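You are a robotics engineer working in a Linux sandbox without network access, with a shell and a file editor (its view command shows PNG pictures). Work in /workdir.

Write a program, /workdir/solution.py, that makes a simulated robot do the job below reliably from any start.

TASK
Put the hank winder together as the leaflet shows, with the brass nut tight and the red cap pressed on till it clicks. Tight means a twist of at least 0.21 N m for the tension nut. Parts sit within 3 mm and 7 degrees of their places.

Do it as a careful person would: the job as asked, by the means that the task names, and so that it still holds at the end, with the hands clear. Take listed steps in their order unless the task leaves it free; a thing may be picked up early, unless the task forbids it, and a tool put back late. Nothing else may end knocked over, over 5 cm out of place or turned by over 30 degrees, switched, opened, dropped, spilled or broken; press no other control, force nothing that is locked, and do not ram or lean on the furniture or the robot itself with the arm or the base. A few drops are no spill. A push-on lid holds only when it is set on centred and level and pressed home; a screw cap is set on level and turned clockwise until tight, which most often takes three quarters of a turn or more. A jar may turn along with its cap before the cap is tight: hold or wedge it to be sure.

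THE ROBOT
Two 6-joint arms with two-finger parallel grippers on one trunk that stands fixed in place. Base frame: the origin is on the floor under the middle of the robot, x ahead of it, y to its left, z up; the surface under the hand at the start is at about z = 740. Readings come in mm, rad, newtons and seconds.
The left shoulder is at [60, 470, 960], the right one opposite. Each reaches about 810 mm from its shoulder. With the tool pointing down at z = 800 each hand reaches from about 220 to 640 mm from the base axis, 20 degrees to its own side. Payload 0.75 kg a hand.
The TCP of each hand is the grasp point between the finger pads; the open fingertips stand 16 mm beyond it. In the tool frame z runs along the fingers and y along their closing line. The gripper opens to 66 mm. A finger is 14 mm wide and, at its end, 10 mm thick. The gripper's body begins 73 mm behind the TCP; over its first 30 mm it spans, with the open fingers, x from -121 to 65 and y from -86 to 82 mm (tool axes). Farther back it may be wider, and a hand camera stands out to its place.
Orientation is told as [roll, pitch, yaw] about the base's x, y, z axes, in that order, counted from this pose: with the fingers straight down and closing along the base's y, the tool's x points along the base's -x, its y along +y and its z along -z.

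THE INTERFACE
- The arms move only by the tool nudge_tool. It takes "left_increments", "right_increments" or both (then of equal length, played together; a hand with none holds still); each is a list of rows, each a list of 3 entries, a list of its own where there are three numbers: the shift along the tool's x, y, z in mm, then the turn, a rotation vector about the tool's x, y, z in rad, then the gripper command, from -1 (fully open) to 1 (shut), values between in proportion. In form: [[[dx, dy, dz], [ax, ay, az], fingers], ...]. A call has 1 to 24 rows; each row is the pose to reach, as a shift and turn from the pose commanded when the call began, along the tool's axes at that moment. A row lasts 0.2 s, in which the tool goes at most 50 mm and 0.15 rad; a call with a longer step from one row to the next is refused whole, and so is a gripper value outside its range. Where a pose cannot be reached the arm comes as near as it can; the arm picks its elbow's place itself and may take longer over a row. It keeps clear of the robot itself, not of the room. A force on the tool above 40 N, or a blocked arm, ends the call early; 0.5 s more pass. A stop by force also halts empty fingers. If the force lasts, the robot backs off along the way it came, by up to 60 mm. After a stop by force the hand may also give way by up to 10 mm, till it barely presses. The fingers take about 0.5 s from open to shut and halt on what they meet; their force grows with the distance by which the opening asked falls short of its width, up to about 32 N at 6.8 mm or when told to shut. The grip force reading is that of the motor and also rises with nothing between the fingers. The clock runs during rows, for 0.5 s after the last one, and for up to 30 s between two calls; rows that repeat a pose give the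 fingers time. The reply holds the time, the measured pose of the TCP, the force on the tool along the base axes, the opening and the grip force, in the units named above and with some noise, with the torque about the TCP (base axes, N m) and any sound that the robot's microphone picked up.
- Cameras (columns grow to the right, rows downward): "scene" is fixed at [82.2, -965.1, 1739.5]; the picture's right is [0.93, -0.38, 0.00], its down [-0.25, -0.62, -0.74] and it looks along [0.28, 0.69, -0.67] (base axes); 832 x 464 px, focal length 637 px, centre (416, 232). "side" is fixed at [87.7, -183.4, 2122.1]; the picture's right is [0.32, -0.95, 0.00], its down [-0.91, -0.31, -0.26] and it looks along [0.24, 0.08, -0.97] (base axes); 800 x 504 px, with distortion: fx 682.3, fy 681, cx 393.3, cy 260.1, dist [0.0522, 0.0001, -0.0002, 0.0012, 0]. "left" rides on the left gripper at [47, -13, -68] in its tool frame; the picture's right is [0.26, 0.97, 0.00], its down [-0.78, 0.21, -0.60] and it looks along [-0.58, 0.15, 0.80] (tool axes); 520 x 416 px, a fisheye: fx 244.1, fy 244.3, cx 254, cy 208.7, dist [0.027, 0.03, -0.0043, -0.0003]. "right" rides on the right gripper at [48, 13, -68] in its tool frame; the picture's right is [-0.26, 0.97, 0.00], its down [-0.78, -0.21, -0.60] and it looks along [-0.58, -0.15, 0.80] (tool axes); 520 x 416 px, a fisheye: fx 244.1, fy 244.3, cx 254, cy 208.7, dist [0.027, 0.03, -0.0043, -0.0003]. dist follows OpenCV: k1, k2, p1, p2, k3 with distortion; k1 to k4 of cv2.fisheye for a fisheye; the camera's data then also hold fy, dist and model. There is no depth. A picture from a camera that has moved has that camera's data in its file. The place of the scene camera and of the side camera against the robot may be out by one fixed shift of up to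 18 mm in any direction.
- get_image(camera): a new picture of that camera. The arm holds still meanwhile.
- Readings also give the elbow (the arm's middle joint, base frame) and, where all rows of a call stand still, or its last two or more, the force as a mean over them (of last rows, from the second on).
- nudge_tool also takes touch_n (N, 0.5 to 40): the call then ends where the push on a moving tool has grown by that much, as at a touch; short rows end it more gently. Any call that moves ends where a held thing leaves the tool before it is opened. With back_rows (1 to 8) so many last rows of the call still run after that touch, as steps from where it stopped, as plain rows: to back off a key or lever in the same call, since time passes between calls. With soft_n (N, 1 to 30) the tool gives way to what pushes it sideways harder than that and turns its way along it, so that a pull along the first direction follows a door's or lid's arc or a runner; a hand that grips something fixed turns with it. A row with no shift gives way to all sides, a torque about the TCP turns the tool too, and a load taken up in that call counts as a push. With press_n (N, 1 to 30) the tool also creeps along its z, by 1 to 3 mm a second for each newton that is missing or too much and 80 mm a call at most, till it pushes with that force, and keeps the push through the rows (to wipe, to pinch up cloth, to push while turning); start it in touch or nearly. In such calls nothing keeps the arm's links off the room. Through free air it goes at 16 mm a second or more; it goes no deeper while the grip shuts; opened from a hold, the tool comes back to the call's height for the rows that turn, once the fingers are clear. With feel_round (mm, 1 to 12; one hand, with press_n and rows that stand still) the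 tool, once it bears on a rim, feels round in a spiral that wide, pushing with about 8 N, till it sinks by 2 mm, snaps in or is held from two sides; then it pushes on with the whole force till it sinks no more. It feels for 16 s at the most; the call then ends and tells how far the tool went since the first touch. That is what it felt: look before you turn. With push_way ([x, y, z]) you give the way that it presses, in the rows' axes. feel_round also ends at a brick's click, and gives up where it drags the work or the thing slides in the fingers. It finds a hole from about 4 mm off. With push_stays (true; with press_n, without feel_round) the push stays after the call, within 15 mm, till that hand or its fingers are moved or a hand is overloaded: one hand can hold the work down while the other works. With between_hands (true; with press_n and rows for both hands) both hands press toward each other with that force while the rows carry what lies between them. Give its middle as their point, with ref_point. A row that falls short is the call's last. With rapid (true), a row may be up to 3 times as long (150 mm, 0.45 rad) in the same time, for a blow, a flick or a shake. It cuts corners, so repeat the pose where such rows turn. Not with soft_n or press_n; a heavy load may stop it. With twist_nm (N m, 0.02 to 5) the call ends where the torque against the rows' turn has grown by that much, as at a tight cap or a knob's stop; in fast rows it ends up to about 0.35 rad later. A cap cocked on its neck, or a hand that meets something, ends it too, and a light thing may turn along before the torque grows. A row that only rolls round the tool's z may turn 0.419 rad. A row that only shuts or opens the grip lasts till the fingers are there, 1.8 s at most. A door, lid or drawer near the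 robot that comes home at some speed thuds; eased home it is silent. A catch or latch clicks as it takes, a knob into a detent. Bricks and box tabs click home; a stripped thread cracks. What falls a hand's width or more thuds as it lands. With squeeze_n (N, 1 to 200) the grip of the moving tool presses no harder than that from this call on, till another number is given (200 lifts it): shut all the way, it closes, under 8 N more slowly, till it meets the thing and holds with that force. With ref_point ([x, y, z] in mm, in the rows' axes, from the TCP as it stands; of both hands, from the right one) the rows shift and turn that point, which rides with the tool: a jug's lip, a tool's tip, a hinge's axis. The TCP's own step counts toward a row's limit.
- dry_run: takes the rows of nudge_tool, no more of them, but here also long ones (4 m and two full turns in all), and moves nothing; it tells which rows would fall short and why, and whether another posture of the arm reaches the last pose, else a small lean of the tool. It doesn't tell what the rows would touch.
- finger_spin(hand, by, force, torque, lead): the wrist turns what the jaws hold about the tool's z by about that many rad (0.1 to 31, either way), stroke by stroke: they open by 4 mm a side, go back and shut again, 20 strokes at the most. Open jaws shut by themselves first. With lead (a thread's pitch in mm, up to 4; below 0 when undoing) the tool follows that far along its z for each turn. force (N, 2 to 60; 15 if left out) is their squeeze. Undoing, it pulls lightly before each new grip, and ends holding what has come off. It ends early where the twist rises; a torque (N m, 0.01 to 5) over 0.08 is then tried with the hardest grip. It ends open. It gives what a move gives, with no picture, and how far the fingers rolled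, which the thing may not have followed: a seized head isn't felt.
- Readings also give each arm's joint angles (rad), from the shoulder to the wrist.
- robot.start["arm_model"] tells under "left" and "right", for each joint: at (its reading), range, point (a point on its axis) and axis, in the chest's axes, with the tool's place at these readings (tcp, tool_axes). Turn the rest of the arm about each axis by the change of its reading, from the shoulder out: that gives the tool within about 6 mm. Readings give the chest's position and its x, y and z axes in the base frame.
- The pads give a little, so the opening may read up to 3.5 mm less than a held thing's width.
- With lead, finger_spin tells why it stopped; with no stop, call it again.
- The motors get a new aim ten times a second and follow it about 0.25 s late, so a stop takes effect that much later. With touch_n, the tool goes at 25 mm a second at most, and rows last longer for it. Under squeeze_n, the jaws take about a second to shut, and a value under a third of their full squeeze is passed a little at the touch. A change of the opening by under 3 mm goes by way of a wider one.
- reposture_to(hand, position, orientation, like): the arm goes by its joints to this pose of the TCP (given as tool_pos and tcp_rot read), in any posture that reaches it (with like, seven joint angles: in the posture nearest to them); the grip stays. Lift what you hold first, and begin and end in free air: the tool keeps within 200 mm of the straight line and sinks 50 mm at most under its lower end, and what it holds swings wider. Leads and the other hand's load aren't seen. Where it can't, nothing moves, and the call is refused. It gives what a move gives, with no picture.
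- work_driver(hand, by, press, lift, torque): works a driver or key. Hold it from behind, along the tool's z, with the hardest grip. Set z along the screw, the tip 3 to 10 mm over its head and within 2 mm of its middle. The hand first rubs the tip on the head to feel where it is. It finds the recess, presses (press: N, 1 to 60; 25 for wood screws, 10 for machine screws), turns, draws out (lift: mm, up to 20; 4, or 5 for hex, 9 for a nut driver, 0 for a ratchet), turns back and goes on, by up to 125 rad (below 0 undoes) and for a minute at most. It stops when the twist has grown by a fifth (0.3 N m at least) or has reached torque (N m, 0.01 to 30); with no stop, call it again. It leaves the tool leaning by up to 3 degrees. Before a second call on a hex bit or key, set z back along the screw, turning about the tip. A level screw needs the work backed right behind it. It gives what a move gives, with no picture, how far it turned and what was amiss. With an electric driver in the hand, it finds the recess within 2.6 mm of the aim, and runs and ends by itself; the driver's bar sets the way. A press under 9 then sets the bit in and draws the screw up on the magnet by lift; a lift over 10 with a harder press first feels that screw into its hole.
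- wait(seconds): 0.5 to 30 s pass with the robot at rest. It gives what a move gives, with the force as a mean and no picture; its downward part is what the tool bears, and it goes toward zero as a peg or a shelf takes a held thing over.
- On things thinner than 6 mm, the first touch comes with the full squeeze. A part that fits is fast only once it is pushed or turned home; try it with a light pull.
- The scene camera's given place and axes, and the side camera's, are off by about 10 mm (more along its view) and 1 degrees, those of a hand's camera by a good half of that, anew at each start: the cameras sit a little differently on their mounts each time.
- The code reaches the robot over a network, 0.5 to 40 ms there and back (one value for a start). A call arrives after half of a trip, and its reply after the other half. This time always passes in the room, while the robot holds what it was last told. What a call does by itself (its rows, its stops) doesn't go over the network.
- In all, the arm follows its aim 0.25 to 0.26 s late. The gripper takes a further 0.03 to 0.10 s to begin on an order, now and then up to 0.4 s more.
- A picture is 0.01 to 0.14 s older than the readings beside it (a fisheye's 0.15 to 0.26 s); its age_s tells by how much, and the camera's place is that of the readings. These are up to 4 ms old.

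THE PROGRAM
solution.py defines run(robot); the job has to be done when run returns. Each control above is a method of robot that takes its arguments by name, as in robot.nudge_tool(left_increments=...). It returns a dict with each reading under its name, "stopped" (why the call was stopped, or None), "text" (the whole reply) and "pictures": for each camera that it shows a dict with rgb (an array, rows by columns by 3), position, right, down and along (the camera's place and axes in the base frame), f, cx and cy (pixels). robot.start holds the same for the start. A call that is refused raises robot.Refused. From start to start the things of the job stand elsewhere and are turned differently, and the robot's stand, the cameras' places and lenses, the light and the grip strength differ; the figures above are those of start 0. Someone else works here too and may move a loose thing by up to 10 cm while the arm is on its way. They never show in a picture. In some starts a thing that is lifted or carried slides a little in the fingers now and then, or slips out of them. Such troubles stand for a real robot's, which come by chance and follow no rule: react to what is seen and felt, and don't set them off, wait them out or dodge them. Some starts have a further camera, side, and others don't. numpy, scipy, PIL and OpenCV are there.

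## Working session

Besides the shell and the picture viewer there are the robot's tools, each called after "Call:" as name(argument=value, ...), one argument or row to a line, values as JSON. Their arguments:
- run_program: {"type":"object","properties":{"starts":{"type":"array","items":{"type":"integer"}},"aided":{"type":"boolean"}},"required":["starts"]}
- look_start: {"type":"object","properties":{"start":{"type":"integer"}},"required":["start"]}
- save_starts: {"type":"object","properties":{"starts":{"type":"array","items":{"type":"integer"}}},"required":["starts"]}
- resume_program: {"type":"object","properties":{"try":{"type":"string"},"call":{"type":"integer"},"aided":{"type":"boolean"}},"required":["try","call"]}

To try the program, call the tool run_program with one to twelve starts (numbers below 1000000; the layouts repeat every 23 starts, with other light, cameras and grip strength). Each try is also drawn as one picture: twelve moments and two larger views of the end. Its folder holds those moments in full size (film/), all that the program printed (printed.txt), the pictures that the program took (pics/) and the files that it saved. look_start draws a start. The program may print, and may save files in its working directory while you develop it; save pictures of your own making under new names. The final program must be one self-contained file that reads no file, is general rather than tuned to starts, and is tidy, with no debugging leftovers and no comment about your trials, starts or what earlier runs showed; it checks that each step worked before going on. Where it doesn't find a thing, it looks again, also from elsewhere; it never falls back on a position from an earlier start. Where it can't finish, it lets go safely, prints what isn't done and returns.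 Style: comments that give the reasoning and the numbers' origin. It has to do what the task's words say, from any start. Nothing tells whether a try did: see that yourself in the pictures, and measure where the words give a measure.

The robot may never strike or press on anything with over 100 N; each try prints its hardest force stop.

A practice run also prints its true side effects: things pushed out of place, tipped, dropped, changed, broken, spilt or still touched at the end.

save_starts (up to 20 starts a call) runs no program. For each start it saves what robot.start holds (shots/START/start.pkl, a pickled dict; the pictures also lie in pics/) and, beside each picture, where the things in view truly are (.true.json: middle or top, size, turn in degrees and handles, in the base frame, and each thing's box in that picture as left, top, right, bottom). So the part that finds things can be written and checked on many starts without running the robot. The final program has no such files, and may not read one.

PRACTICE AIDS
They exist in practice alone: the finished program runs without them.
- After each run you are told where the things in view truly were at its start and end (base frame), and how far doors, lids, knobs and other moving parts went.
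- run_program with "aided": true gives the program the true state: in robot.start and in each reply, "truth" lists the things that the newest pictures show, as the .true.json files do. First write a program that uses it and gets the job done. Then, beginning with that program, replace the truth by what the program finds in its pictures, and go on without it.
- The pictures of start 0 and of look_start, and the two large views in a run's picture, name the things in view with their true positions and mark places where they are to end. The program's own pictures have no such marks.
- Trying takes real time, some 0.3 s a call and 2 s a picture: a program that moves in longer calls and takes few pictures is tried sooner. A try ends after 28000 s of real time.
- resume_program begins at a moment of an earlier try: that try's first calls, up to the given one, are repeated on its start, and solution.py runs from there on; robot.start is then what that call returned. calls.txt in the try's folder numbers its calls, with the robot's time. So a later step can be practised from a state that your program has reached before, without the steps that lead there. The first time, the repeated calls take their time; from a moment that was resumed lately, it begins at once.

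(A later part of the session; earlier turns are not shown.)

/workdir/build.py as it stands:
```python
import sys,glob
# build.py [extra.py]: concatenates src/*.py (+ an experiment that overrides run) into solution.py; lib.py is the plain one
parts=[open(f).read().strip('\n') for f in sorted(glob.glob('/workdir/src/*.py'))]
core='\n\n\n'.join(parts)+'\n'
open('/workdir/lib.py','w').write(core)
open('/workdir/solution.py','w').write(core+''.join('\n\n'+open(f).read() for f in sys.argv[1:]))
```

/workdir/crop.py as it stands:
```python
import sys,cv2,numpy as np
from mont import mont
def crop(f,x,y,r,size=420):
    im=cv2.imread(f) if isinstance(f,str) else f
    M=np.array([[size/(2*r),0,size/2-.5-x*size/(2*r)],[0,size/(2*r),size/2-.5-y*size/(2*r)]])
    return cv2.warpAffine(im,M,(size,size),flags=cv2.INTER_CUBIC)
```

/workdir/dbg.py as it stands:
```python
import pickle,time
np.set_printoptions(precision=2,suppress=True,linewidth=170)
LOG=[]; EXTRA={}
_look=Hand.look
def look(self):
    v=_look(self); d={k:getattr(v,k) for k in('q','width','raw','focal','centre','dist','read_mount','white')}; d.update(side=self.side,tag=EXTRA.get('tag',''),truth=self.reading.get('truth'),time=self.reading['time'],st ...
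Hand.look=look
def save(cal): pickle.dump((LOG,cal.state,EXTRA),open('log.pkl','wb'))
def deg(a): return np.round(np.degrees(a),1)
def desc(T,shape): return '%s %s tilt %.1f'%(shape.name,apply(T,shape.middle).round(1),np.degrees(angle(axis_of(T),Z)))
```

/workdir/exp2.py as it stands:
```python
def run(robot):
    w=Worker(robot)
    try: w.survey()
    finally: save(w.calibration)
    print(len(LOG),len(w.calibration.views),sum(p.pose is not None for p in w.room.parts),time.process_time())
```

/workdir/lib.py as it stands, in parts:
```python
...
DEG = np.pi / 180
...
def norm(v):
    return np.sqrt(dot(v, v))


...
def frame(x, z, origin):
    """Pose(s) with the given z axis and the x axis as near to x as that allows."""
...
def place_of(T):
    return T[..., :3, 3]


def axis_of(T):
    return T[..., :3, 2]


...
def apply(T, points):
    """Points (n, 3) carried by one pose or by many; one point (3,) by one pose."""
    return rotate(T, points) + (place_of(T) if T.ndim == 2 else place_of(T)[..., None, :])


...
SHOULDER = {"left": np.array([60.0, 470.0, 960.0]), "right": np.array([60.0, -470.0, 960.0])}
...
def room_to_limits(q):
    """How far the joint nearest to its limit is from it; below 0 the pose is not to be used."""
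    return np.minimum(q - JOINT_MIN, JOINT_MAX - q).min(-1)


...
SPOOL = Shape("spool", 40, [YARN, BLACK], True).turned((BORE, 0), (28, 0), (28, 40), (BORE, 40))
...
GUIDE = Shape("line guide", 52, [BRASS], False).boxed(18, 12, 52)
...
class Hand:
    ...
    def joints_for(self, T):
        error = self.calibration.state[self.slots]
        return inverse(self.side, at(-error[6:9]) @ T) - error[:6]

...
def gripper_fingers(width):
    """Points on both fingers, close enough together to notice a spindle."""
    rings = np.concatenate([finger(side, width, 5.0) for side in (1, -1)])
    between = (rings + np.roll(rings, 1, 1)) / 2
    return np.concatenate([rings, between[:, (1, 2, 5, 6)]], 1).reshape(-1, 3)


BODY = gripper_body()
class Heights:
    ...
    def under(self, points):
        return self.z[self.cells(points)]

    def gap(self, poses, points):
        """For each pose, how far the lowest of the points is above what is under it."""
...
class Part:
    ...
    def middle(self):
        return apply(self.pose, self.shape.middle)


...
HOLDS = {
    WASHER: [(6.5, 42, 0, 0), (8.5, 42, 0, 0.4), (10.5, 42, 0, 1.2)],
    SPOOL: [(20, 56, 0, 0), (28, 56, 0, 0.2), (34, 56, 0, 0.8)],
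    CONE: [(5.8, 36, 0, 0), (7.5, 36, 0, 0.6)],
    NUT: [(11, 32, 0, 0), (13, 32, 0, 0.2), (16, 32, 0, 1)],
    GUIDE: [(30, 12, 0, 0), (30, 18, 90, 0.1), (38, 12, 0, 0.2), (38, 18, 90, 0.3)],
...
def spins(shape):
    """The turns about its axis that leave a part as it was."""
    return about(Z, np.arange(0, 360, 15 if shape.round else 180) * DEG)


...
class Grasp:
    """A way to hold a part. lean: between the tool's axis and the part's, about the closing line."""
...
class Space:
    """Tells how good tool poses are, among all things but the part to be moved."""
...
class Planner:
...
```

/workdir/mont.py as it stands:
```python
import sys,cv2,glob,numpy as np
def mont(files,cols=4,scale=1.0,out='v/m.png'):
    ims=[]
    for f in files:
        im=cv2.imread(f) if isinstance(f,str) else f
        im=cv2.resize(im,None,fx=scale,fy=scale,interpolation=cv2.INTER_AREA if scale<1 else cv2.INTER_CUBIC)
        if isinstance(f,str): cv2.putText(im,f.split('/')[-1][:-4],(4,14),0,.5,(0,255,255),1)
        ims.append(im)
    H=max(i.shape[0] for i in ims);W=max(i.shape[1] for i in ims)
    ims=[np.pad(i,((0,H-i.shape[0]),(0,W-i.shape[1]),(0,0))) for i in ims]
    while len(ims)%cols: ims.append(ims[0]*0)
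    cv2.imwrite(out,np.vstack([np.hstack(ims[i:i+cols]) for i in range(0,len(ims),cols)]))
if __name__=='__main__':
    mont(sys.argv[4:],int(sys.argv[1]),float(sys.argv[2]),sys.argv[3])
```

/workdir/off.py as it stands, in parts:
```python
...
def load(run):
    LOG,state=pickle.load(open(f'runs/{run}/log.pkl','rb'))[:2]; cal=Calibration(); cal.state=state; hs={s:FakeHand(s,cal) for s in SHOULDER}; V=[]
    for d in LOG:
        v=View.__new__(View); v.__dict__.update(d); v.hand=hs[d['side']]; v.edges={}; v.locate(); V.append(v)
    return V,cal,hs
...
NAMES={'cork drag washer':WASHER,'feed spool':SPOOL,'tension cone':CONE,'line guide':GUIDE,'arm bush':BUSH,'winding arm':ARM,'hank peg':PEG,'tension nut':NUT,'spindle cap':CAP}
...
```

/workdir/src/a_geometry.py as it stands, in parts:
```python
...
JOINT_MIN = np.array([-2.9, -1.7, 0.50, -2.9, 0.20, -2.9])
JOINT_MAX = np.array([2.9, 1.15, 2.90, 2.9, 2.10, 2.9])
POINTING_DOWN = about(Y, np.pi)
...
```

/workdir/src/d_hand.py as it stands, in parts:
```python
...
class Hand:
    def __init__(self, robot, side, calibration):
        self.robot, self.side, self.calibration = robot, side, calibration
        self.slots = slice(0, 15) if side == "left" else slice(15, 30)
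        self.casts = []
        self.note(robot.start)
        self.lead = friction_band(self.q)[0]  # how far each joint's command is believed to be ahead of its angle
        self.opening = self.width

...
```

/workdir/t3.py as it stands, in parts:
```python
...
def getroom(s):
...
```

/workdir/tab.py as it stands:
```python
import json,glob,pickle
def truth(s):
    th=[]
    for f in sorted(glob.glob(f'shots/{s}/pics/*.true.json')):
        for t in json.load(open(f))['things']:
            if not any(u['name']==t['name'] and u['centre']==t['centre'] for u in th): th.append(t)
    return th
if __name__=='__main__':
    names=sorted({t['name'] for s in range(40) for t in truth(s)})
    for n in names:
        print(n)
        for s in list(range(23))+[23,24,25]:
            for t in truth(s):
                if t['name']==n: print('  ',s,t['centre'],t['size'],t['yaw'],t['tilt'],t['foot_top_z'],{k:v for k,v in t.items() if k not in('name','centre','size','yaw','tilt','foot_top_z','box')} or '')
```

```bash
cd /workdir; cat > t4.py <<'E'
from off import *
for s in range(23):
    th=truth(s); o=[]
    for t in th:
        if t['name'] in NAMES:
            c=np.array(t['centre']); r,l=(norm((c-SHOULDER[k])[:2]) for k in('right','left'))
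            if min(r,l)>640: o.append('%s(%d,%d,t%d,y%d)%s%d'%(t['name'].split()[-1],*c[:2],t['tilt'],t['yaw'],'r' if r<l else 'l',min(r,l)))
        if 'board' in t['name']: b=t['centre']
    print(s,'B%d,%d'%tuple(b[:2]),' '.join(o))
E
python t4.py; python -c "
import pickle;d=pickle.load(open('/workdir/shots/0/start.pkl','rb'));print(d['arm_model']['right'])"
```

```text
0 B470,-5 spool(649,-45,t0,y-63)r726
1 B470,95 spool(623,67,t15,y-97)l692 cone(639,195,t0,y-98)l640 guide(560,-30,t0,y-90)r666
2 B489,103 cone(611,-104,t0,y69)r661 guide(576,-24,t0,y-92)r682
3 B476,148 cone(614,55,t0,y-54)l692 guide(566,23,t0,y-90)l675 peg(609,-52,t0,y92)r690
4 B470,95 guide(560,-30,t0,y-90)r666 arm(621,-74,t6,y176)r686 peg(637,115,t0,y-70)l677
5 B470,-5 spool(530,-12,t0,y110)r656 peg(620,86,t0,y80)l679
6 B520,95 spool(686,106,t10,y-2)l724 guide(610,-30,t0,y-90)r704 bush(546,45,t0,y-45)l645
7 B470,95 cone(619,126,t24,y-134)l656 guide(560,-30,t0,y-90)r666 arm(572,20,t0,y-180)l681
8 B470,-5 washer(614,-80,t25,y45)r677 spool(657,98,t0,y-153)l703
9 B470,195 cone(694,241,t0,y111)l674 guide(560,70,t0,y-90)l640 peg(592,112,t0,y6)l641
10 B405,35 
11 B470,-5 cap(640,-153,t0,y53)r660
12 B490,93 guide(585,-28,t0,y-87)r686 bush(585,79,t0,y-153)l654
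13 B470,95 guide(560,-30,t0,y-90)r666 peg(650,172,t0,y176)l660 peg(645,121,t0,y-131)l681
14 B470,195 guide(560,70,t0,y-90)l640
15 B392,48 nut(619,-113,t0,y48)r663
16 B529,36 guide(616,-91,t0,y-91)r672 arm(575,-3,t0,y-86)r695 nut(651,-133,t0,y-173)r680
17 B420,145 
18 B470,95 guide(560,-30,t0,y-90)r666
19 B400,159 washer(520,-17,t18,y-112)r645 nut(608,78,t0,y84)l673
20 B470,95 cone(544,21,t0,y-136)l660 guide(560,-30,t0,y-90)r666 peg(639,185,t0,y-71)l645 cap(608,47,t0,y30)l692
21 B470,95 guide(560,-30,t0,y-90)r666 arm(637,51,t0,y-96)l713
22 B470,45 peg(644,108,t87,y-80)l687 peg(638,-29,t0,y-46)r727
{'at': [1.04545, 0.20839, 0.0, 1.22627, 0.00017, 1.71915, 1.04371], 'range': [[-3.05433, 3.05433], [-1.81514, 1.22173], [0.0, 0.0], [0.03491, 3.10669], [-3.05433, 3.05433], [-1.8326, 2.19911], [-3.05433, 3.05433]], 'point': [[60.0, -470.0, -48.1], [60.0, -470.0, 0.0], [60.0, -470.0, 0.0], [120.3, -365.9, 281.2], [219.7, -194.5, 308.3], [269.4, -108.7, 321.9], [268.7, -109.8, 217.2]], 'axis': [[0.0, 0.0, 1.0], [-0.8652, 0.5015, 0.0], [0.0, 0.0, 0.0], [-0.8652, 0.5015, 0.0], [0.4968, 0.8572, 0.1358], [-0.8652, 0.5014, 0.0001], [-0.0062, -0.0105, -0.9999]], 'slides': [False, False, False, False, False, False, False], 'tcp': [268.2, -110.8, 122.2], 'tool_axes': [[-1.0, -0.001, 0.0054], [-0.001, 0.9999, -0.0105], [-0.0054, -0.0105, -0.9999]]}
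```

```bash
cd /workdir; cat > t5.py <<'E'
from t3 import *
def detail(room,h,p,holds=None):
    sp=Space(room,p); shape=p.shape; T=p.pose
    if shape.round: T=frame(Z+1e-3*X,axis_of(T),place_of(T))
    poses=T@spins(shape)
    for hold in holds or HOLDS[shape]:
      for lean in Planner.LEANS:
        g=Grasp(shape,hold,lean)
        for t in poses@g.tool:
            if t[2,2]<-np.cos(62*DEG) and room_to_limits(h.joints_for(t))>0:
                B=apply(t,BODY); gap=B[:,2]-sp.body.under(B); k=gap.argmin(); F=apply(t,gripper_fingers(g.opening)); fg=F[:,2]-sp.tight.under(F); j=fg.argmin()
                print(hold[0],round(lean/DEG),'q',h.joints_for(t),'body %.0f'%gap[k],BODY[k].round(),B[k].round(),'fing %.0f'%fg[j],F[j].round())
room,hs=getroom(0); detail(room,hs['right'],room.parts[1],HOLDS[SPOOL][2:])
room,hs=getroom(12); detail(room,hs['right'],room.parts[4],HOLDS[GUIDE][2:])
print([ (p.shape.name,p.middle.round()) for p in room.parts])
E
python t5.py
```

```text
34 -60 q [ 0.7   1.12  0.97 -1.44  0.34  1.71] body -13 [ 72.  32. -60.] [549. -50. 751.] fing 25 [611. -13. 774.]
34 -60 q [ 0.53  1.11  1.    1.55  0.29 -1.63] body -42 [ 72.  16. -76.] [ 566. -122.  759.] fing 17 [569. -55. 781.]
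34 -52 q [ 0.69  1.14  0.86 -0.82  0.4   1.09] body -0 [ 72.  32. -60.] [547. -51. 764.] fing 27 [639. -16. 767.]
34 -52 q [ 0.61  1.1   0.94 -0.1   0.21  0.2 ] body -27 [ 72. -16. -76.] [ 567. -124.  774.] fing 26 [608. -24. 775.]
34 -52 q [ 0.54  1.13  0.88  0.82  0.36 -0.9 ] body -27 [ 72.  16. -76.] [ 566. -122.  774.] fing 24 [608. -33. 773.]
34 -45 q [ 0.61  1.15  0.76 -0.02  0.46  0.12] body -13 [ 72. -16. -76.] [ 568. -124.  788.] fing 28 [630. -20. 768.]
34 52 q [ 0.69  1.13  0.89 -0.87  0.39 -1.99] body -13 [-124.  -32.  -92.] [489. -71. 736.] fing 27 [610. -14. 776.]
34 52 q [0.54 1.12 0.92 0.88 0.34 2.17] body -30 [-81. -21. -92.] [ 547. -136.  771.] fing 19 [572. -53. 783.]
34 60 q [ 0.7   1.13  0.99 -1.5   0.34 -1.36] body -33 [-124.  -32.  -92.] [495. -69. 716.] fing 23 [610. -14. 772.]
34 60 q [0.53 1.11 1.02 1.63 0.29 1.43] body -47 [-81. -21. -92.] [ 548. -135.  753.] fing 12 [572. -53. 776.]
38 -60 q [ 0.86  1.08  1.   -1.26  0.7   1.68] body -53 [ 72.  32. -60.] [492.  -4. 763.] fing -9 [515. -13. 803.]
38 -52 q [ 0.84  1.09  0.9  -0.95  0.72  1.38] body -40 [ 72.  32. -60.] [490.  -4. 776.] fing 5 [515. -13. 817.]
38 -45 q [ 0.82  1.12  0.76 -0.68  0.82  1.11] body -27 [ 72.  32. -60.] [490.  -4. 789.] fing 12 [589. -12. 777.]
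38 45 q [ 0.83  1.11  0.8  -0.7   0.8  -2.  ] body 0 [-37. -39. -72.] [502.   4. 817.] fing 10 [515. -13. 822.]
38 52 q [ 0.85  1.09  0.93 -0.98  0.72 -1.73] body -11 [-37. -39. -72.] [498.   4. 805.] fing -5 [510. -13. 812.]
38 60 q [ 0.87  1.09  1.01 -1.28  0.7  -1.43] body -31 [-124.  -32.  -92.] [434. -10. 730.] fing -19 [510.  -3. 797.]
[('cork washer', array([428., -16., 756.])), ('spool', array([621., 256., 768.])), ('cone', array([ 564., -119.,  749.])), ('nut', array([419.,  81., 758.])), ('line guide', array([591., -27., 772.])), ('bush', array([589.,  81., 763.])), ('winding arm', array([307., -26., 749.])), ('red cap', array([314., 228., 752.])), ('peg', array([502.,  -9., 783.])), ('peg', array([391., 243., 785.]))]
```

```bash
cd /workdir; sed -i 's/JOINT_MAX = np.array(\[2.9, 1.15,/JOINT_MAX = np.array([2.9, 1.19,/' src/a_geometry.py; python build.py dbg.py exp2.py
```

```text
(no output)
```

Call:
run_program(
  starts=[1,3,4,5,6,8,9,14,16,20,21],
)

```text
start 1: the program crashed; ended at 0 s after 1 calls; force stops 0; side effects: none; picture: runs/009_start1/film.png
truly, at the start (base frame, mm): cork drag washer middle [362.0, -80.0, 753.0], turned -160.0 degrees; feed spool middle [623.0, 67.0, 766.0], turned -97.0 degrees; tension cone middle [639.0, 195.0, 748.0], turned -98.0 degrees; line guide middle [560.0, -30.0, 782.0], turned -90.0 degrees; arm bush middle [302.0, 236.0, 753.0], turned -85.0 degrees; winding arm middle [460.0, 135.0, 765.0], turned -90.0 degrees; hank peg middle [535.0, 277.0, 773.0], turned 41.0 degrees; hank peg middle [577.0, -112.0, 773.0], turned -102.0 degrees; tension nut middle [345.0, 183.0, 758.0], turned -153.0 degrees; spindle cap middle [532.0, 42.0, 758.0], turned -47.0 degrees; yellow rig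 braid middle [391.0, -663.0, 750.0]; yellow lead weight middle [396.0, -747.0, 757.0], turned -104.0 degrees; yellow beaded hook middle [377.0, -558.0, 756.0], turned -82.0 degrees; blue beaded hook middle [463.0, -575.0, 756.0], turned -96.0 degrees; blue rig braid middle [471.0, -678.0, 750.0]; winder parts board middle [470.0, 95.0, 752.0], turned -90.0 degrees
truly, at the end (base frame, mm): cork drag washer middle [362.0, -80.0, 753.0], turned -160.0 degrees; feed spool middle [623.0, 67.0, 766.0], turned -97.0 degrees; tension cone middle [639.0, 195.0, 748.0], turned -98.0 degrees; line guide middle [560.0, -30.0, 782.0], turned -90.0 degrees; arm bush middle [302.0, 236.0, 753.0], turned -85.0 degrees; winding arm middle [460.0, 135.0, 765.0], turned -90.0 degrees; hank peg middle [535.0, 277.0, 773.0], turned 41.0 degrees; hank peg middle [577.0, -112.0, 773.0], turned -102.0 degrees; tension nut middle [345.0, 183.0, 758.0], turned -153.0 degrees; spindle cap middle [532.0, 42.0, 758.0], turned -47.0 degrees; yellow rig braid middle [391.0, -663.0, 750.0]; yellow lead weight middle [396.0, -747.0, 757.0], turned -104.0 degrees; yellow beaded hook middle [377.0, -558.0, 756.0], turned -82.0 degrees; blue beaded hook middle [463.0, -575.0, 756.0], turned -96.0 degrees; blue rig braid middle [471.0, -678.0, 750.0]; winder parts board middle [470.0, 95.0, 752.0], turned -90.0 degrees
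Traceback (most recent call last):
  File "solution.py", line 1383, in run
    try: w.survey()
         ~~~~~~~~^^
  File "solution.py", line 1332, in survey
    self.travel(self.right, at((x, y, 1050)) @ POINTING_DOWN)
    ~~~~~~~~~~~^^^^^^^^^^^^^^^^^^^^^^^^^^^^^^^^^^^^^^^^^^^^^^
  File "solution.py", line 1262, in travel
    self.cross(other, self.rest_pose(other), load[:0], None, 30.0)
    ~~~~~~~~~~^^^^^^^^^^^^^^^^^^^^^^^^^^^^^^^^^^^^^^^^^^^^^^^^^^^^
  File "solution.py", line 1278, in cross
    if hand.play(path + path[-1:]):
       ~~~~~~~~~^^^^^^^^^^^^^^^^^^
  File "solution.py", line 770, in play
    self.note(self.robot.nudge_tool(**{self.side + "_increments": rows}, **options))
              ~~~~~~~~~~~~~~~~~~~~~^^^^^^^^^^^^^^^^^^^^^^^^^^^^^^^^^^^^^^^^^^^^^^^^
Refused: -1.003030303030303 is not a number from -1 to 1

start 3: the program ran to its end; ended at 159 s after 57 calls; force stops 0; side effects: none; picture: runs/009_start3/film.png
truly, at the start (base frame, mm): cork drag washer middle [310.0, -3.0, 746.0], turned -175.0 degrees; feed spool middle [470.0, 101.0, 769.0], turned 119.0 degrees; tension cone middle [614.0, 55.0, 757.0], turned -54.0 degrees; line guide middle [566.0, 23.0, 782.0], turned -90.0 degrees; arm bush middle [306.0, 162.0, 753.0], turned 88.0 degrees; winding arm middle [453.0, 243.0, 764.0], turned -105.0 degrees; hank peg middle [300.0, 121.0, 773.0], turned -96.0 degrees; hank peg middle [609.0, -52.0, 773.0], turned 92.0 degrees; tension nut middle [522.0, 179.0, 758.0], turned 119.0 degrees; spindle cap middle [345.0, 67.0, 758.0], turned 73.0 degrees; winder parts board middle [476.0, 148.0, 752.0], turned -90.0 degrees; winder base middle [460.0, -215.0, 787.0], turned -90.0 degrees
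truly, at the end (base frame, mm): cork drag washer middle [310.0, -3.0, 746.0], turned -175.0 degrees; feed spool middle [470.0, 101.0, 769.0], turned 119.0 degrees; tension cone middle [614.0, 55.0, 757.0], turned -54.0 degrees; line guide middle [566.0, 23.0, 782.0], turned -90.0 degrees; arm bush middle [306.0, 162.0, 753.0], turned 88.0 degrees; winding arm middle [453.0, 243.0, 764.0], turned -105.0 degrees; hank peg middle [300.0, 121.0, 773.0], turned -96.0 degrees; hank peg middle [609.0, -52.0, 773.0], turned 92.0 degrees; tension nut middle [522.0, 179.0, 758.0], turned 119.0 degrees; spindle cap middle [345.0, 67.0, 758.0], turned 73.0 degrees; winder parts board middle [476.0, 148.0, 752.0], turned -90.0 degrees; yellow beaded hook middle [377.0, -508.0, 756.0], turned -82.0 degrees; blue beaded hook middle [462.0, -526.0, 756.0], turned -96.0 degrees; yellow rig braid middle [390.0, -613.0, 750.0]; yellow lead weight middle [396.0, -697.0, 757.0], turned -104.0 degrees; blue rig braid middle [470.0, -628.0, 750.0]
19 17 10 21.809686401

start 4: the program crashed; ended at 4 s after 2 calls; force stops 0; side effects: none; picture: runs/009_start4/film.png
truly, at the start (base frame, mm): cork drag washer middle [375.0, -25.0, 755.0], turned -90.0 degrees; feed spool middle [569.0, 174.0, 769.0], turned 165.0 degrees; tension cone middle [490.0, 29.0, 757.0], turned -160.0 degrees; line guide middle [560.0, -30.0, 782.0], turned -90.0 degrees; arm bush middle [377.0, -105.0, 753.0], turned 17.0 degrees; winding arm middle [621.0, -74.0, 756.0], turned 176.0 degrees; hank peg middle [637.0, 115.0, 773.0], turned -70.0 degrees; hank peg middle [546.0, -126.0, 773.0], turned -165.0 degrees; tension nut middle [317.0, 285.0, 749.0], turned -24.0 degrees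; spindle cap middle [519.0, 85.0, 758.0], turned 87.0 degrees; winder parts board middle [470.0, 95.0, 752.0], turned -90.0 degrees; winder base middle [460.0, -265.0, 787.0], turned -90.0 degrees
truly, at the end (base frame, mm): cork drag washer middle [375.0, -25.0, 755.0], turned -90.0 degrees; feed spool middle [569.0, 174.0, 769.0], turned 165.0 degrees; tension cone middle [490.0, 29.0, 757.0], turned -160.0 degrees; line guide middle [560.0, -30.0, 782.0], turned -90.0 degrees; arm bush middle [377.0, -105.0, 753.0], turned 17.0 degrees; winding arm middle [621.0, -74.0, 756.0], turned 176.0 degrees; hank peg middle [637.0, 115.0, 773.0], turned -70.0 degrees; hank peg middle [546.0, -126.0, 773.0], turned -165.0 degrees; tension nut middle [317.0, 285.0, 749.0], turned -24.0 degrees; spindle cap middle [519.0, 85.0, 758.0], turned 87.0 degrees; winder base middle [460.0, -265.0, 787.0], turned -90.0 degrees; winder parts board middle [470.0, 95.0, 752.0], turned -90.0 degrees
Traceback (most recent call last):
  File "solution.py", line 1383, in run
    try: w.survey()
         ~~~~~~~~^^
  File "solution.py", line 1332, in survey
    self.travel(self.right, at((x, y, 1050)) @ POINTING_DOWN)
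    ~~~~~~~~~~~^^^^^^^^^^^^^^^^^^^^^^^^^^^^^^^^^^^^^^^^^^^^^^
  File "solution.py", line 1263, in travel
    self.cross(hand, goal, load, without, pace)
    ~~~~~~~~~~^^^^^^^^^^^^^^^^^^^^^^^^^^^^^^^^^
  File "solution.py", line 1278, in cross
    if hand.play(path + path[-1:]):
       ~~~~~~~~~^^^^^^^^^^^^^^^^^^
  File "solution.py", line 770, in play
    self.note(self.robot.nudge_tool(**{self.side + "_increments": rows}, **options))
              ~~~~~~~~~~~~~~~~~~~~~^^^^^^^^^^^^^^^^^^^^^^^^^^^^^^^^^^^^^^^^^^^^^^^^
Refused: -1.003030303030303 is not a number from -1 to 1

start 5: the program ran to its end; ended at 169 s after 60 calls; force stops 0; side effects: none; picture: runs/009_start5/film.png
truly, at the start (base frame, mm): cork drag washer middle [307.0, 87.0, 746.0], turned 119.0 degrees; feed spool middle [530.0, -12.0, 769.0], turned 110.0 degrees; tension cone middle [411.0, 199.0, 748.0], turned 39.0 degrees; line guide middle [560.0, -130.0, 782.0], turned -90.0 degrees; arm bush middle [299.0, -119.0, 753.0], turned -84.0 degrees; winding arm middle [460.0, 35.0, 765.0], turned -90.0 degrees; hank peg middle [352.0, -72.0, 782.0], turned 6.0 degrees; hank peg middle [620.0, 86.0, 773.0], turned 80.0 degrees; tension nut middle [480.0, -97.0, 758.0], turned -139.0 degrees; spindle cap middle [405.0, -196.0, 751.0], turned -179.0 degrees; winder parts board middle [470.0, -5.0, 752.0], turned -90.0 degrees; winder base middle [460.0, -365.0, 787.0], turned -90.0 degrees
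truly, at the end (base frame, mm): cork drag washer middle [307.0, 87.0, 746.0], turned 119.0 degrees; feed spool middle [530.0, -12.0, 769.0], turned 110.0 degrees; tension cone middle [411.0, 199.0, 748.0], turned 39.0 degrees; line guide middle [560.0, -130.0, 782.0], turned -90.0 degrees; arm bush middle [299.0, -119.0, 753.0], turned -84.0 degrees; winding arm middle [460.0, 35.0, 765.0], turned -90.0 degrees; hank peg middle [352.0, -72.0, 782.0], turned 6.0 degrees; hank peg middle [620.0, 86.0, 773.0], turned 80.0 degrees; tension nut middle [480.0, -97.0, 758.0], turned -139.0 degrees; spindle cap middle [405.0, -196.0, 751.0], turned -179.0 degrees; winder parts board middle [470.0, -5.0, 752.0], turned -90.0 degrees; yellow beaded hook middle [377.0, -658.0, 756.0], turned -82.0 degrees; winder base middle [460.0, -365.0, 787.0], turned -90.0 degrees; blue beaded hook middle [463.0, -675.0, 756.0], turned -96.0 degrees; yellow rig braid middle [391.0, -763.0, 750.0]; red beaded hook middle [559.0, -662.0, 756.0], turned -76.0 degrees
19 17 10 22.069356354

start 6: the program crashed; ended at 3 s after 2 calls; force stops 0; side effects: none; picture: runs/009_start6/film.png
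truly, at the start (base frame, mm): cork drag washer middle [547.0, -62.0, 755.0], turned -98.0 degrees; feed spool middle [686.0, 106.0, 765.0], turned -2.0 degrees; tension cone middle [361.0, 275.0, 748.0], turned -154.0 degrees; line guide middle [610.0, -30.0, 782.0], turned -90.0 degrees; arm bush middle [546.0, 45.0, 763.0], turned -45.0 degrees; winding arm middle [523.0, 125.0, 757.0], turned -169.0 degrees; hank peg middle [579.0, 198.0, 782.0], turned 67.0 degrees; hank peg middle [471.0, 202.0, 782.0], turned 86.0 degrees; tension nut middle [459.0, 55.0, 758.0], turned 154.0 degrees; spindle cap middle [390.0, -90.0, 751.0], turned -3.0 degrees; winder parts board middle [520.0, 95.0, 752.0], turned -90.0 degrees; winder base middle [510.0, -265.0, 787.0], turned -90.0 degrees
truly, at the end (base frame, mm): cork drag washer middle [547.0, -62.0, 755.0], turned -98.0 degrees; feed spool middle [686.0, 106.0, 765.0], turned -2.0 degrees; tension cone middle [361.0, 275.0, 748.0], turned -154.0 degrees; line guide middle [610.0, -30.0, 782.0], turned -90.0 degrees; arm bush middle [546.0, 45.0, 763.0], turned -45.0 degrees; winding arm middle [523.0, 125.0, 757.0], turned -169.0 degrees; hank peg middle [579.0, 198.0, 782.0], turned 67.0 degrees; hank peg middle [471.0, 202.0, 782.0], turned 86.0 degrees; tension nut middle [459.0, 55.0, 758.0], turned 154.0 degrees; spindle cap middle [390.0, -90.0, 751.0], turned -3.0 degrees; winder base middle [510.0, -265.0, 787.0], turned -90.0 degrees; winder parts board middle [520.0, 95.0, 752.0], turned -90.0 degrees
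Traceback (most recent call last):
  File "solution.py", line 1383, in run
    try: w.survey()
         ~~~~~~~~^^
  File "solution.py", line 1332, in survey
    self.travel(self.right, at((x, y, 1050)) @ POINTING_DOWN)
    ~~~~~~~~~~~^^^^^^^^^^^^^^^^^^^^^^^^^^^^^^^^^^^^^^^^^^^^^^
  File "solution.py", line 1263, in travel
    self.cross(hand, goal, load, without, pace)
    ~~~~~~~~~~^^^^^^^^^^^^^^^^^^^^^^^^^^^^^^^^^
  File "solution.py", line 1278, in cross
    if hand.play(path + path[-1:]):
       ~~~~~~~~~^^^^^^^^^^^^^^^^^^
  File "solution.py", line 770, in play
    self.note(self.robot.nudge_tool(**{self.side + "_increments": rows}, **options))
              ~~~~~~~~~~~~~~~~~~~~~^^^^^^^^^^^^^^^^^^^^^^^^^^^^^^^^^^^^^^^^^^^^^^^^
Refused: -1.003030303030303 is not a number from -1 to 1

start 8: the program crashed; ended at 4 s after 2 calls; force stops 0; side effects: none; picture: runs/009_start8/film.png
truly, at the start (base frame, mm): cork drag washer middle [614.0, -80.0, 754.0], turned 45.0 degrees; feed spool middle [657.0, 98.0, 760.0], turned -153.0 degrees; tension cone middle [341.0, 18.0, 757.0], turned -18.0 degrees; line guide middle [560.0, -130.0, 782.0], turned -90.0 degrees; arm bush middle [437.0, -108.0, 763.0], turned 148.0 degrees; winding arm middle [431.0, 80.0, 762.0], turned 101.0 degrees; hank peg middle [336.0, 142.0, 782.0], turned -171.0 degrees; hank peg middle [473.0, -35.0, 782.0], turned -96.0 degrees; tension nut middle [320.0, -75.0, 753.0], turned 8.0 degrees; spindle cap middle [308.0, -32.0, 751.0], turned 92.0 degrees; winder parts board middle [470.0, -5.0, 752.0], turned -90.0 degrees; winder base middle [460.0, -365.0, 787.0], turned -90.0 degrees
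truly, at the end (base frame, mm): cork drag washer middle [614.0, -80.0, 754.0], turned 45.0 degrees; feed spool middle [657.0, 98.0, 760.0], turned -153.0 degrees; tension cone middle [341.0, 18.0, 757.0], turned -18.0 degrees; line guide middle [560.0, -130.0, 782.0], turned -90.0 degrees; arm bush middle [437.0, -108.0, 763.0], turned 148.0 degrees; winding arm middle [431.0, 80.0, 762.0], turned 101.0 degrees; hank peg middle [336.0, 142.0, 782.0], turned -171.0 degrees; hank peg middle [473.0, -35.0, 782.0], turned -96.0 degrees; tension nut middle [320.0, -75.0, 753.0], turned 8.0 degrees; spindle cap middle [308.0, -32.0, 751.0], turned 92.0 degrees; winder parts board middle [470.0, -5.0, 752.0], turned -90.0 degrees; winder base middle [460.0, -365.0, 787.0], turned -90.0 degrees
Traceback (most recent call last):
  File "solution.py", line 1383, in run
    try: w.survey()
         ~~~~~~~~^^
  File "solution.py", line 1332, in survey
    self.travel(self.right, at((x, y, 1050)) @ POINTING_DOWN)
    ~~~~~~~~~~~^^^^^^^^^^^^^^^^^^^^^^^^^^^^^^^^^^^^^^^^^^^^^^
  File "solution.py", line 1263, in travel
    self.cross(hand, goal, load, without, pace)
    ~~~~~~~~~~^^^^^^^^^^^^^^^^^^^^^^^^^^^^^^^^^
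  File "solution.py", line 1278, in cross
    if hand.play(path + path[-1:]):
       ~~~~~~~~~^^^^^^^^^^^^^^^^^^
  File "solution.py", line 770, in play
    self.note(self.robot.nudge_tool(**{self.side + "_increments": rows}, **options))
              ~~~~~~~~~~~~~~~~~~~~~^^^^^^^^^^^^^^^^^^^^^^^^^^^^^^^^^^^^^^^^^^^^^^^^
Refused: -1.003030303030303 is not a number from -1 to 1

start 9: the program crashed; ended at 0 s after 1 calls; force stops 0; side effects: none; picture: runs/009_start9/film.png
truly, at the start (base frame, mm): cork drag washer middle [314.0, 118.0, 751.0], turned 62.0 degrees; feed spool middle [422.0, 364.0, 769.0], turned 101.0 degrees; tension cone middle [694.0, 241.0, 748.0], turned 111.0 degrees; line guide middle [560.0, 70.0, 782.0], turned -90.0 degrees; arm bush middle [517.0, 125.0, 763.0], turned -161.0 degrees; winding arm middle [431.0, 186.0, 762.0], turned 95.0 degrees; hank peg middle [506.0, 380.0, 773.0], turned -113.0 degrees; hank peg middle [592.0, 112.0, 782.0], turned 6.0 degrees; tension nut middle [305.0, 203.0, 755.0], turned 97.0 degrees; spindle cap middle [586.0, 386.0, 751.0], turned 176.0 degrees; winder base middle [460.0, -165.0, 787.0], turned -90.0 degrees; winder parts board middle [470.0, 195.0, 752.0], turned -90.0 degrees
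truly, at the end (base frame, mm): cork drag washer middle [314.0, 118.0, 751.0], turned 62.0 degrees; feed spool middle [422.0, 364.0, 769.0], turned 101.0 degrees; tension cone middle [694.0, 241.0, 748.0], turned 111.0 degrees; line guide middle [560.0, 70.0, 782.0], turned -90.0 degrees; arm bush middle [517.0, 125.0, 763.0], turned -161.0 degrees; winding arm middle [431.0, 186.0, 762.0], turned 95.0 degrees; hank peg middle [506.0, 380.0, 773.0], turned -113.0 degrees; hank peg middle [592.0, 112.0, 782.0], turned 6.0 degrees; tension nut middle [305.0, 203.0, 755.0], turned 97.0 degrees; spindle cap middle [586.0, 386.0, 751.0], turned 176.0 degrees; winder base middle [460.0, -165.0, 787.0], turned -90.0 degrees; winder parts board middle [470.0, 195.0, 752.0], turned -90.0 degrees
Traceback (most recent call last):
  File "solution.py", line 1383, in run
    try: w.survey()
         ~~~~~~~~^^
  File "solution.py", line 1332, in survey
    self.travel(self.right, at((x, y, 1050)) @ POINTING_DOWN)
    ~~~~~~~~~~~^^^^^^^^^^^^^^^^^^^^^^^^^^^^^^^^^^^^^^^^^^^^^^
  File "solution.py", line 1262, in travel
    self.cross(other, self.rest_pose(other), load[:0], None, 30.0)
    ~~~~~~~~~~^^^^^^^^^^^^^^^^^^^^^^^^^^^^^^^^^^^^^^^^^^^^^^^^^^^^
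  File "solution.py", line 1278, in cross
    if hand.play(path + path[-1:]):
       ~~~~~~~~~^^^^^^^^^^^^^^^^^^
  File "solution.py", line 770, in play
    self.note(self.robot.nudge_tool(**{self.side + "_increments": rows}, **options))
              ~~~~~~~~~~~~~~~~~~~~~^^^^^^^^^^^^^^^^^^^^^^^^^^^^^^^^^^^^^^^^^^^^^^^^
Refused: -1.003030303030303 is not a number from -1 to 1

start 14: the program crashed; ended at 0 s after 1 calls; force stops 0; side effects: none; picture: runs/009_start14/film.png
truly, at the start (base frame, mm): cork drag washer middle [470.0, 165.0, 755.0], turned -33.0 degrees; feed spool middle [338.0, 352.0, 769.0], turned -98.0 degrees; tension cone middle [607.0, 146.0, 757.0], turned -96.0 degrees; line guide middle [560.0, 70.0, 782.0], turned -90.0 degrees; arm bush middle [303.0, 241.0, 754.0], turned -131.0 degrees; winding arm middle [551.0, 313.0, 764.0], turned -20.0 degrees; hank peg middle [373.0, 234.0, 782.0], turned -60.0 degrees; hank peg middle [625.0, 214.0, 773.0], turned 25.0 degrees; tension nut middle [322.0, 3.0, 749.0], turned -32.0 degrees; spindle cap middle [291.0, 143.0, 749.0], turned -103.0 degrees; winder parts board middle [470.0, 195.0, 752.0], turned -90.0 degrees; winder base middle [460.0, -165.0, 787.0], turned -90.0 degrees
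truly, at the end (base frame, mm): cork drag washer middle [470.0, 165.0, 755.0], turned -33.0 degrees; feed spool middle [338.0, 352.0, 769.0], turned -98.0 degrees; tension cone middle [607.0, 146.0, 757.0], turned -96.0 degrees; line guide middle [560.0, 70.0, 782.0], turned -90.0 degrees; arm bush middle [303.0, 241.0, 754.0], turned -131.0 degrees; winding arm middle [551.0, 313.0, 764.0], turned -20.0 degrees; hank peg middle [373.0, 234.0, 782.0], turned -60.0 degrees; hank peg middle [625.0, 214.0, 773.0], turned 25.0 degrees; tension nut middle [322.0, 3.0, 749.0], turned -32.0 degrees; spindle cap middle [291.0, 143.0, 749.0], turned -103.0 degrees; winder parts board middle [470.0, 195.0, 752.0], turned -90.0 degrees; winder base middle [460.0, -165.0, 787.0], turned -90.0 degrees
Traceback (most recent call last):
  File "solution.py", line 1383, in run
    try: w.survey()
         ~~~~~~~~^^
  File "solution.py", line 1332, in survey
    self.travel(self.right, at((x, y, 1050)) @ POINTING_DOWN)
    ~~~~~~~~~~~^^^^^^^^^^^^^^^^^^^^^^^^^^^^^^^^^^^^^^^^^^^^^^
  File "solution.py", line 1262, in travel
    self.cross(other, self.rest_pose(other), load[:0], None, 30.0)
    ~~~~~~~~~~^^^^^^^^^^^^^^^^^^^^^^^^^^^^^^^^^^^^^^^^^^^^^^^^^^^^
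  File "solution.py", line 1278, in cross
    if hand.play(path + path[-1:]):
       ~~~~~~~~~^^^^^^^^^^^^^^^^^^
  File "solution.py", line 770, in play
    self.note(self.robot.nudge_tool(**{self.side + "_increments": rows}, **options))
              ~~~~~~~~~~~~~~~~~~~~~^^^^^^^^^^^^^^^^^^^^^^^^^^^^^^^^^^^^^^^^^^^^^^^^
Refused: -1.0121212121212122 is not a number from -1 to 1

start 16: the program crashed; ended at 3 s after 2 calls; force stops 0; side effects: none; picture: runs/009_start16/film.png
truly, at the start (base frame, mm): cork drag washer middle [391.0, -135.0, 754.0], turned 39.0 degrees; feed spool middle [629.0, 194.0, 769.0], turned 134.0 degrees; tension cone middle [349.0, 205.0, 748.0], turned -85.0 degrees; line guide middle [616.0, -91.0, 782.0], turned -91.0 degrees; arm bush middle [399.0, 69.0, 763.0], turned -55.0 degrees; winding arm middle [575.0, -3.0, 757.0], turned -86.0 degrees; hank peg middle [402.0, 247.0, 773.0], turned 58.0 degrees; hank peg middle [342.0, 5.0, 773.0], turned -34.0 degrees; tension nut middle [651.0, -133.0, 758.0], turned -173.0 degrees; spindle cap middle [487.0, 201.0, 758.0], turned -59.0 degrees; winder parts board middle [529.0, 36.0, 752.0], turned -91.0 degrees; winder base middle [510.0, -315.0, 787.0], turned -90.0 degrees
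truly, at the end (base frame, mm): cork drag washer middle [391.0, -135.0, 754.0], turned 39.0 degrees; feed spool middle [629.0, 194.0, 769.0], turned 134.0 degrees; tension cone middle [349.0, 205.0, 748.0], turned -85.0 degrees; line guide middle [616.0, -91.0, 782.0], turned -91.0 degrees; arm bush middle [399.0, 69.0, 763.0], turned -55.0 degrees; winding arm middle [575.0, -3.0, 757.0], turned -86.0 degrees; hank peg middle [402.0, 247.0, 773.0], turned 58.0 degrees; hank peg middle [342.0, 5.0, 773.0], turned -34.0 degrees; tension nut middle [651.0, -133.0, 758.0], turned -173.0 degrees; spindle cap middle [487.0, 201.0, 758.0], turned -59.0 degrees; winder base middle [510.0, -315.0, 787.0], turned -90.0 degrees; winder parts board middle [529.0, 36.0, 752.0], turned -91.0 degrees
Traceback (most recent call last):
  File "solution.py", line 1383, in run
    try: w.survey()
         ~~~~~~~~^^
  File "solution.py", line 1332, in survey
    self.travel(self.right, at((x, y, 1050)) @ POINTING_DOWN)
    ~~~~~~~~~~~^^^^^^^^^^^^^^^^^^^^^^^^^^^^^^^^^^^^^^^^^^^^^^
  File "solution.py", line 1263, in travel
    self.cross(hand, goal, load, without, pace)
    ~~~~~~~~~~^^^^^^^^^^^^^^^^^^^^^^^^^^^^^^^^^
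  File "solution.py", line 1278, in cross
    if hand.play(path + path[-1:]):
       ~~~~~~~~~^^^^^^^^^^^^^^^^^^
  File "solution.py", line 770, in play
    self.note(self.robot.nudge_tool(**{self.side + "_increments": rows}, **options))
              ~~~~~~~~~~~~~~~~~~~~~^^^^^^^^^^^^^^^^^^^^^^^^^^^^^^^^^^^^^^^^^^^^^^^^
Refused: -1.003030303030303 is not a number from -1 to 1

start 20: the program ran to its end; ended at 186 s after 67 calls; force stops 2, the hardest at 40 N; side effects: none; picture: runs/009_start20/film.png
truly, at the start (base frame, mm): cork drag washer middle [306.0, 146.0, 746.0], turned -57.0 degrees; feed spool middle [410.0, 281.0, 766.0], turned 170.0 degrees; tension cone middle [544.0, 21.0, 757.0], turned -136.0 degrees; line guide middle [560.0, -30.0, 782.0], turned -90.0 degrees; arm bush middle [426.0, 186.0, 763.0], turned -94.0 degrees; winding arm middle [624.0, 255.0, 756.0], turned -170.0 degrees; hank peg middle [462.0, 80.0, 782.0], turned 81.0 degrees; hank peg middle [639.0, 185.0, 773.0], turned -71.0 degrees; tension nut middle [311.0, 246.0, 749.0], turned 40.0 degrees; spindle cap middle [608.0, 47.0, 758.0], turned 30.0 degrees; winder base middle [460.0, -265.0, 787.0], turned -90.0 degrees; winder parts board middle [470.0, 95.0, 752.0], turned -90.0 degrees; winder leaflet middle [759.0, -97.0, 873.0], turned -89.0 degrees
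truly, at the end (base frame, mm): cork drag washer middle [306.0, 146.0, 746.0], turned -57.0 degrees; feed spool middle [410.0, 281.0, 766.0], turned 170.0 degrees; tension cone middle [544.0, 21.0, 757.0], turned -136.0 degrees; line guide middle [560.0, -30.0, 782.0], turned -90.0 degrees; arm bush middle [426.0, 186.0, 763.0], turned -94.0 degrees; winding arm middle [624.0, 255.0, 756.0], turned -170.0 degrees; hank peg middle [462.0, 80.0, 782.0], turned 81.0 degrees; hank peg middle [639.0, 185.0, 773.0], turned -71.0 degrees; tension nut middle [311.0, 246.0, 749.0], turned 40.0 degrees; spindle cap middle [608.0, 47.0, 758.0], turned 30.0 degrees; winder parts board middle [470.0, 95.0, 752.0], turned -90.0 degrees; yellow beaded hook middle [377.0, -558.0, 756.0], turned -82.0 degrees; blue beaded hook middle [462.0, -576.0, 756.0], turned -96.0 degrees; yellow rig braid middle [390.0, -663.0, 750.0]; winder base middle [460.0, -265.0, 787.0], turned -90.0 degrees; winder leaflet middle [759.0, -97.0, 873.0], turned -89.0 degrees
19 19 10 24.600687451

start 21: the program crashed; ended at 0 s after 1 calls; force stops 0; side effects: none; picture: runs/009_start21/film.png
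truly, at the start (base frame, mm): cork drag washer middle [399.0, -28.0, 755.0], turned -90.0 degrees; feed spool middle [359.0, 280.0, 766.0], turned -62.0 degrees; tension cone middle [433.0, 271.0, 755.0], turned 172.0 degrees; line guide middle [560.0, -30.0, 782.0], turned -90.0 degrees; arm bush middle [396.0, 68.0, 763.0], turned -173.0 degrees; winding arm middle [637.0, 51.0, 748.0], turned -96.0 degrees; hank peg middle [381.0, -73.0, 782.0], turned -175.0 degrees; hank peg middle [379.0, -117.0, 773.0], turned 92.0 degrees; tension nut middle [321.0, 169.0, 753.0], turned -91.0 degrees; spindle cap middle [307.0, -158.0, 749.0], turned 32.0 degrees; winder parts board middle [470.0, 95.0, 752.0], turned -90.0 degrees; winder base middle [460.0, -265.0, 787.0], turned -90.0 degrees
truly, at the end (base frame, mm): cork drag washer middle [399.0, -28.0, 755.0], turned -90.0 degrees; feed spool middle [359.0, 280.0, 766.0], turned -62.0 degrees; tension cone middle [433.0, 271.0, 755.0], turned 172.0 degrees; line guide middle [560.0, -30.0, 782.0], turned -90.0 degrees; arm bush middle [396.0, 68.0, 763.0], turned -173.0 degrees; winding arm middle [637.0, 51.0, 748.0], turned -96.0 degrees; hank peg middle [381.0, -73.0, 782.0], turned -175.0 degrees; hank peg middle [379.0, -117.0, 773.0], turned 92.0 degrees; tension nut middle [321.0, 169.0, 753.0], turned -91.0 degrees; spindle cap middle [307.0, -158.0, 749.0], turned 32.0 degrees; winder parts board middle [470.0, 95.0, 752.0], turned -90.0 degrees; winder base middle [460.0, -265.0, 787.0], turned -90.0 degrees
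Traceback (most recent call last):
  File "solution.py", line 1383, in run
    try: w.survey()
         ~~~~~~~~^^
  File "solution.py", line 1332, in survey
    self.travel(self.right, at((x, y, 1050)) @ POINTING_DOWN)
    ~~~~~~~~~~~^^^^^^^^^^^^^^^^^^^^^^^^^^^^^^^^^^^^^^^^^^^^^^
  File "solution.py", line 1262, in travel
    self.cross(other, self.rest_pose(other), load[:0], None, 30.0)
    ~~~~~~~~~~^^^^^^^^^^^^^^^^^^^^^^^^^^^^^^^^^^^^^^^^^^^^^^^^^^^^
  File "solution.py", line 1278, in cross
    if hand.play(path + path[-1:]):
       ~~~~~~~~~^^^^^^^^^^^^^^^^^^
  File "solution.py", line 770, in play
    self.note(self.robot.nudge_tool(**{self.side + "_increments": rows}, **options))
              ~~~~~~~~~~~~~~~~~~~~~^^^^^^^^^^^^^^^^^^^^^^^^^^^^^^^^^^^^^^^^^^^^^^^^
Refused: -1.003030303030303 is not a number from -1 to 1
```

```bash
cd /workdir; sed -i 's/        self.opening = self.width$/        self.opening = OPEN/' src/d_hand.py; cut -c1-220 runs/009_start20/calls.txt | grep -n -i -B2 -A2 "stop\|force" | head -40; head -5 runs/009_start20/calls.txt | cut -c1-300; ls runs/009_start20 runs/009_start20/film
```

```text
1 3.0 s nudge_tool
2 4.9 s nudge_tool
3 4.9 s get_image
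4 9.8 s nudge_tool
5 13.6 s nudge_tool
runs/009_start20:
calls.txt
film
film.png
log.pkl
pics
printed.txt
solution.py

runs/009_start20/film:
00_0s.png
01_15s.png
02_29s.png
03_41s.png
04_59s.png
05_71s.png
06_93s.png
07_108s.png
08_129s.png
09_146s.png
10_170s.png
11_186s.png
```

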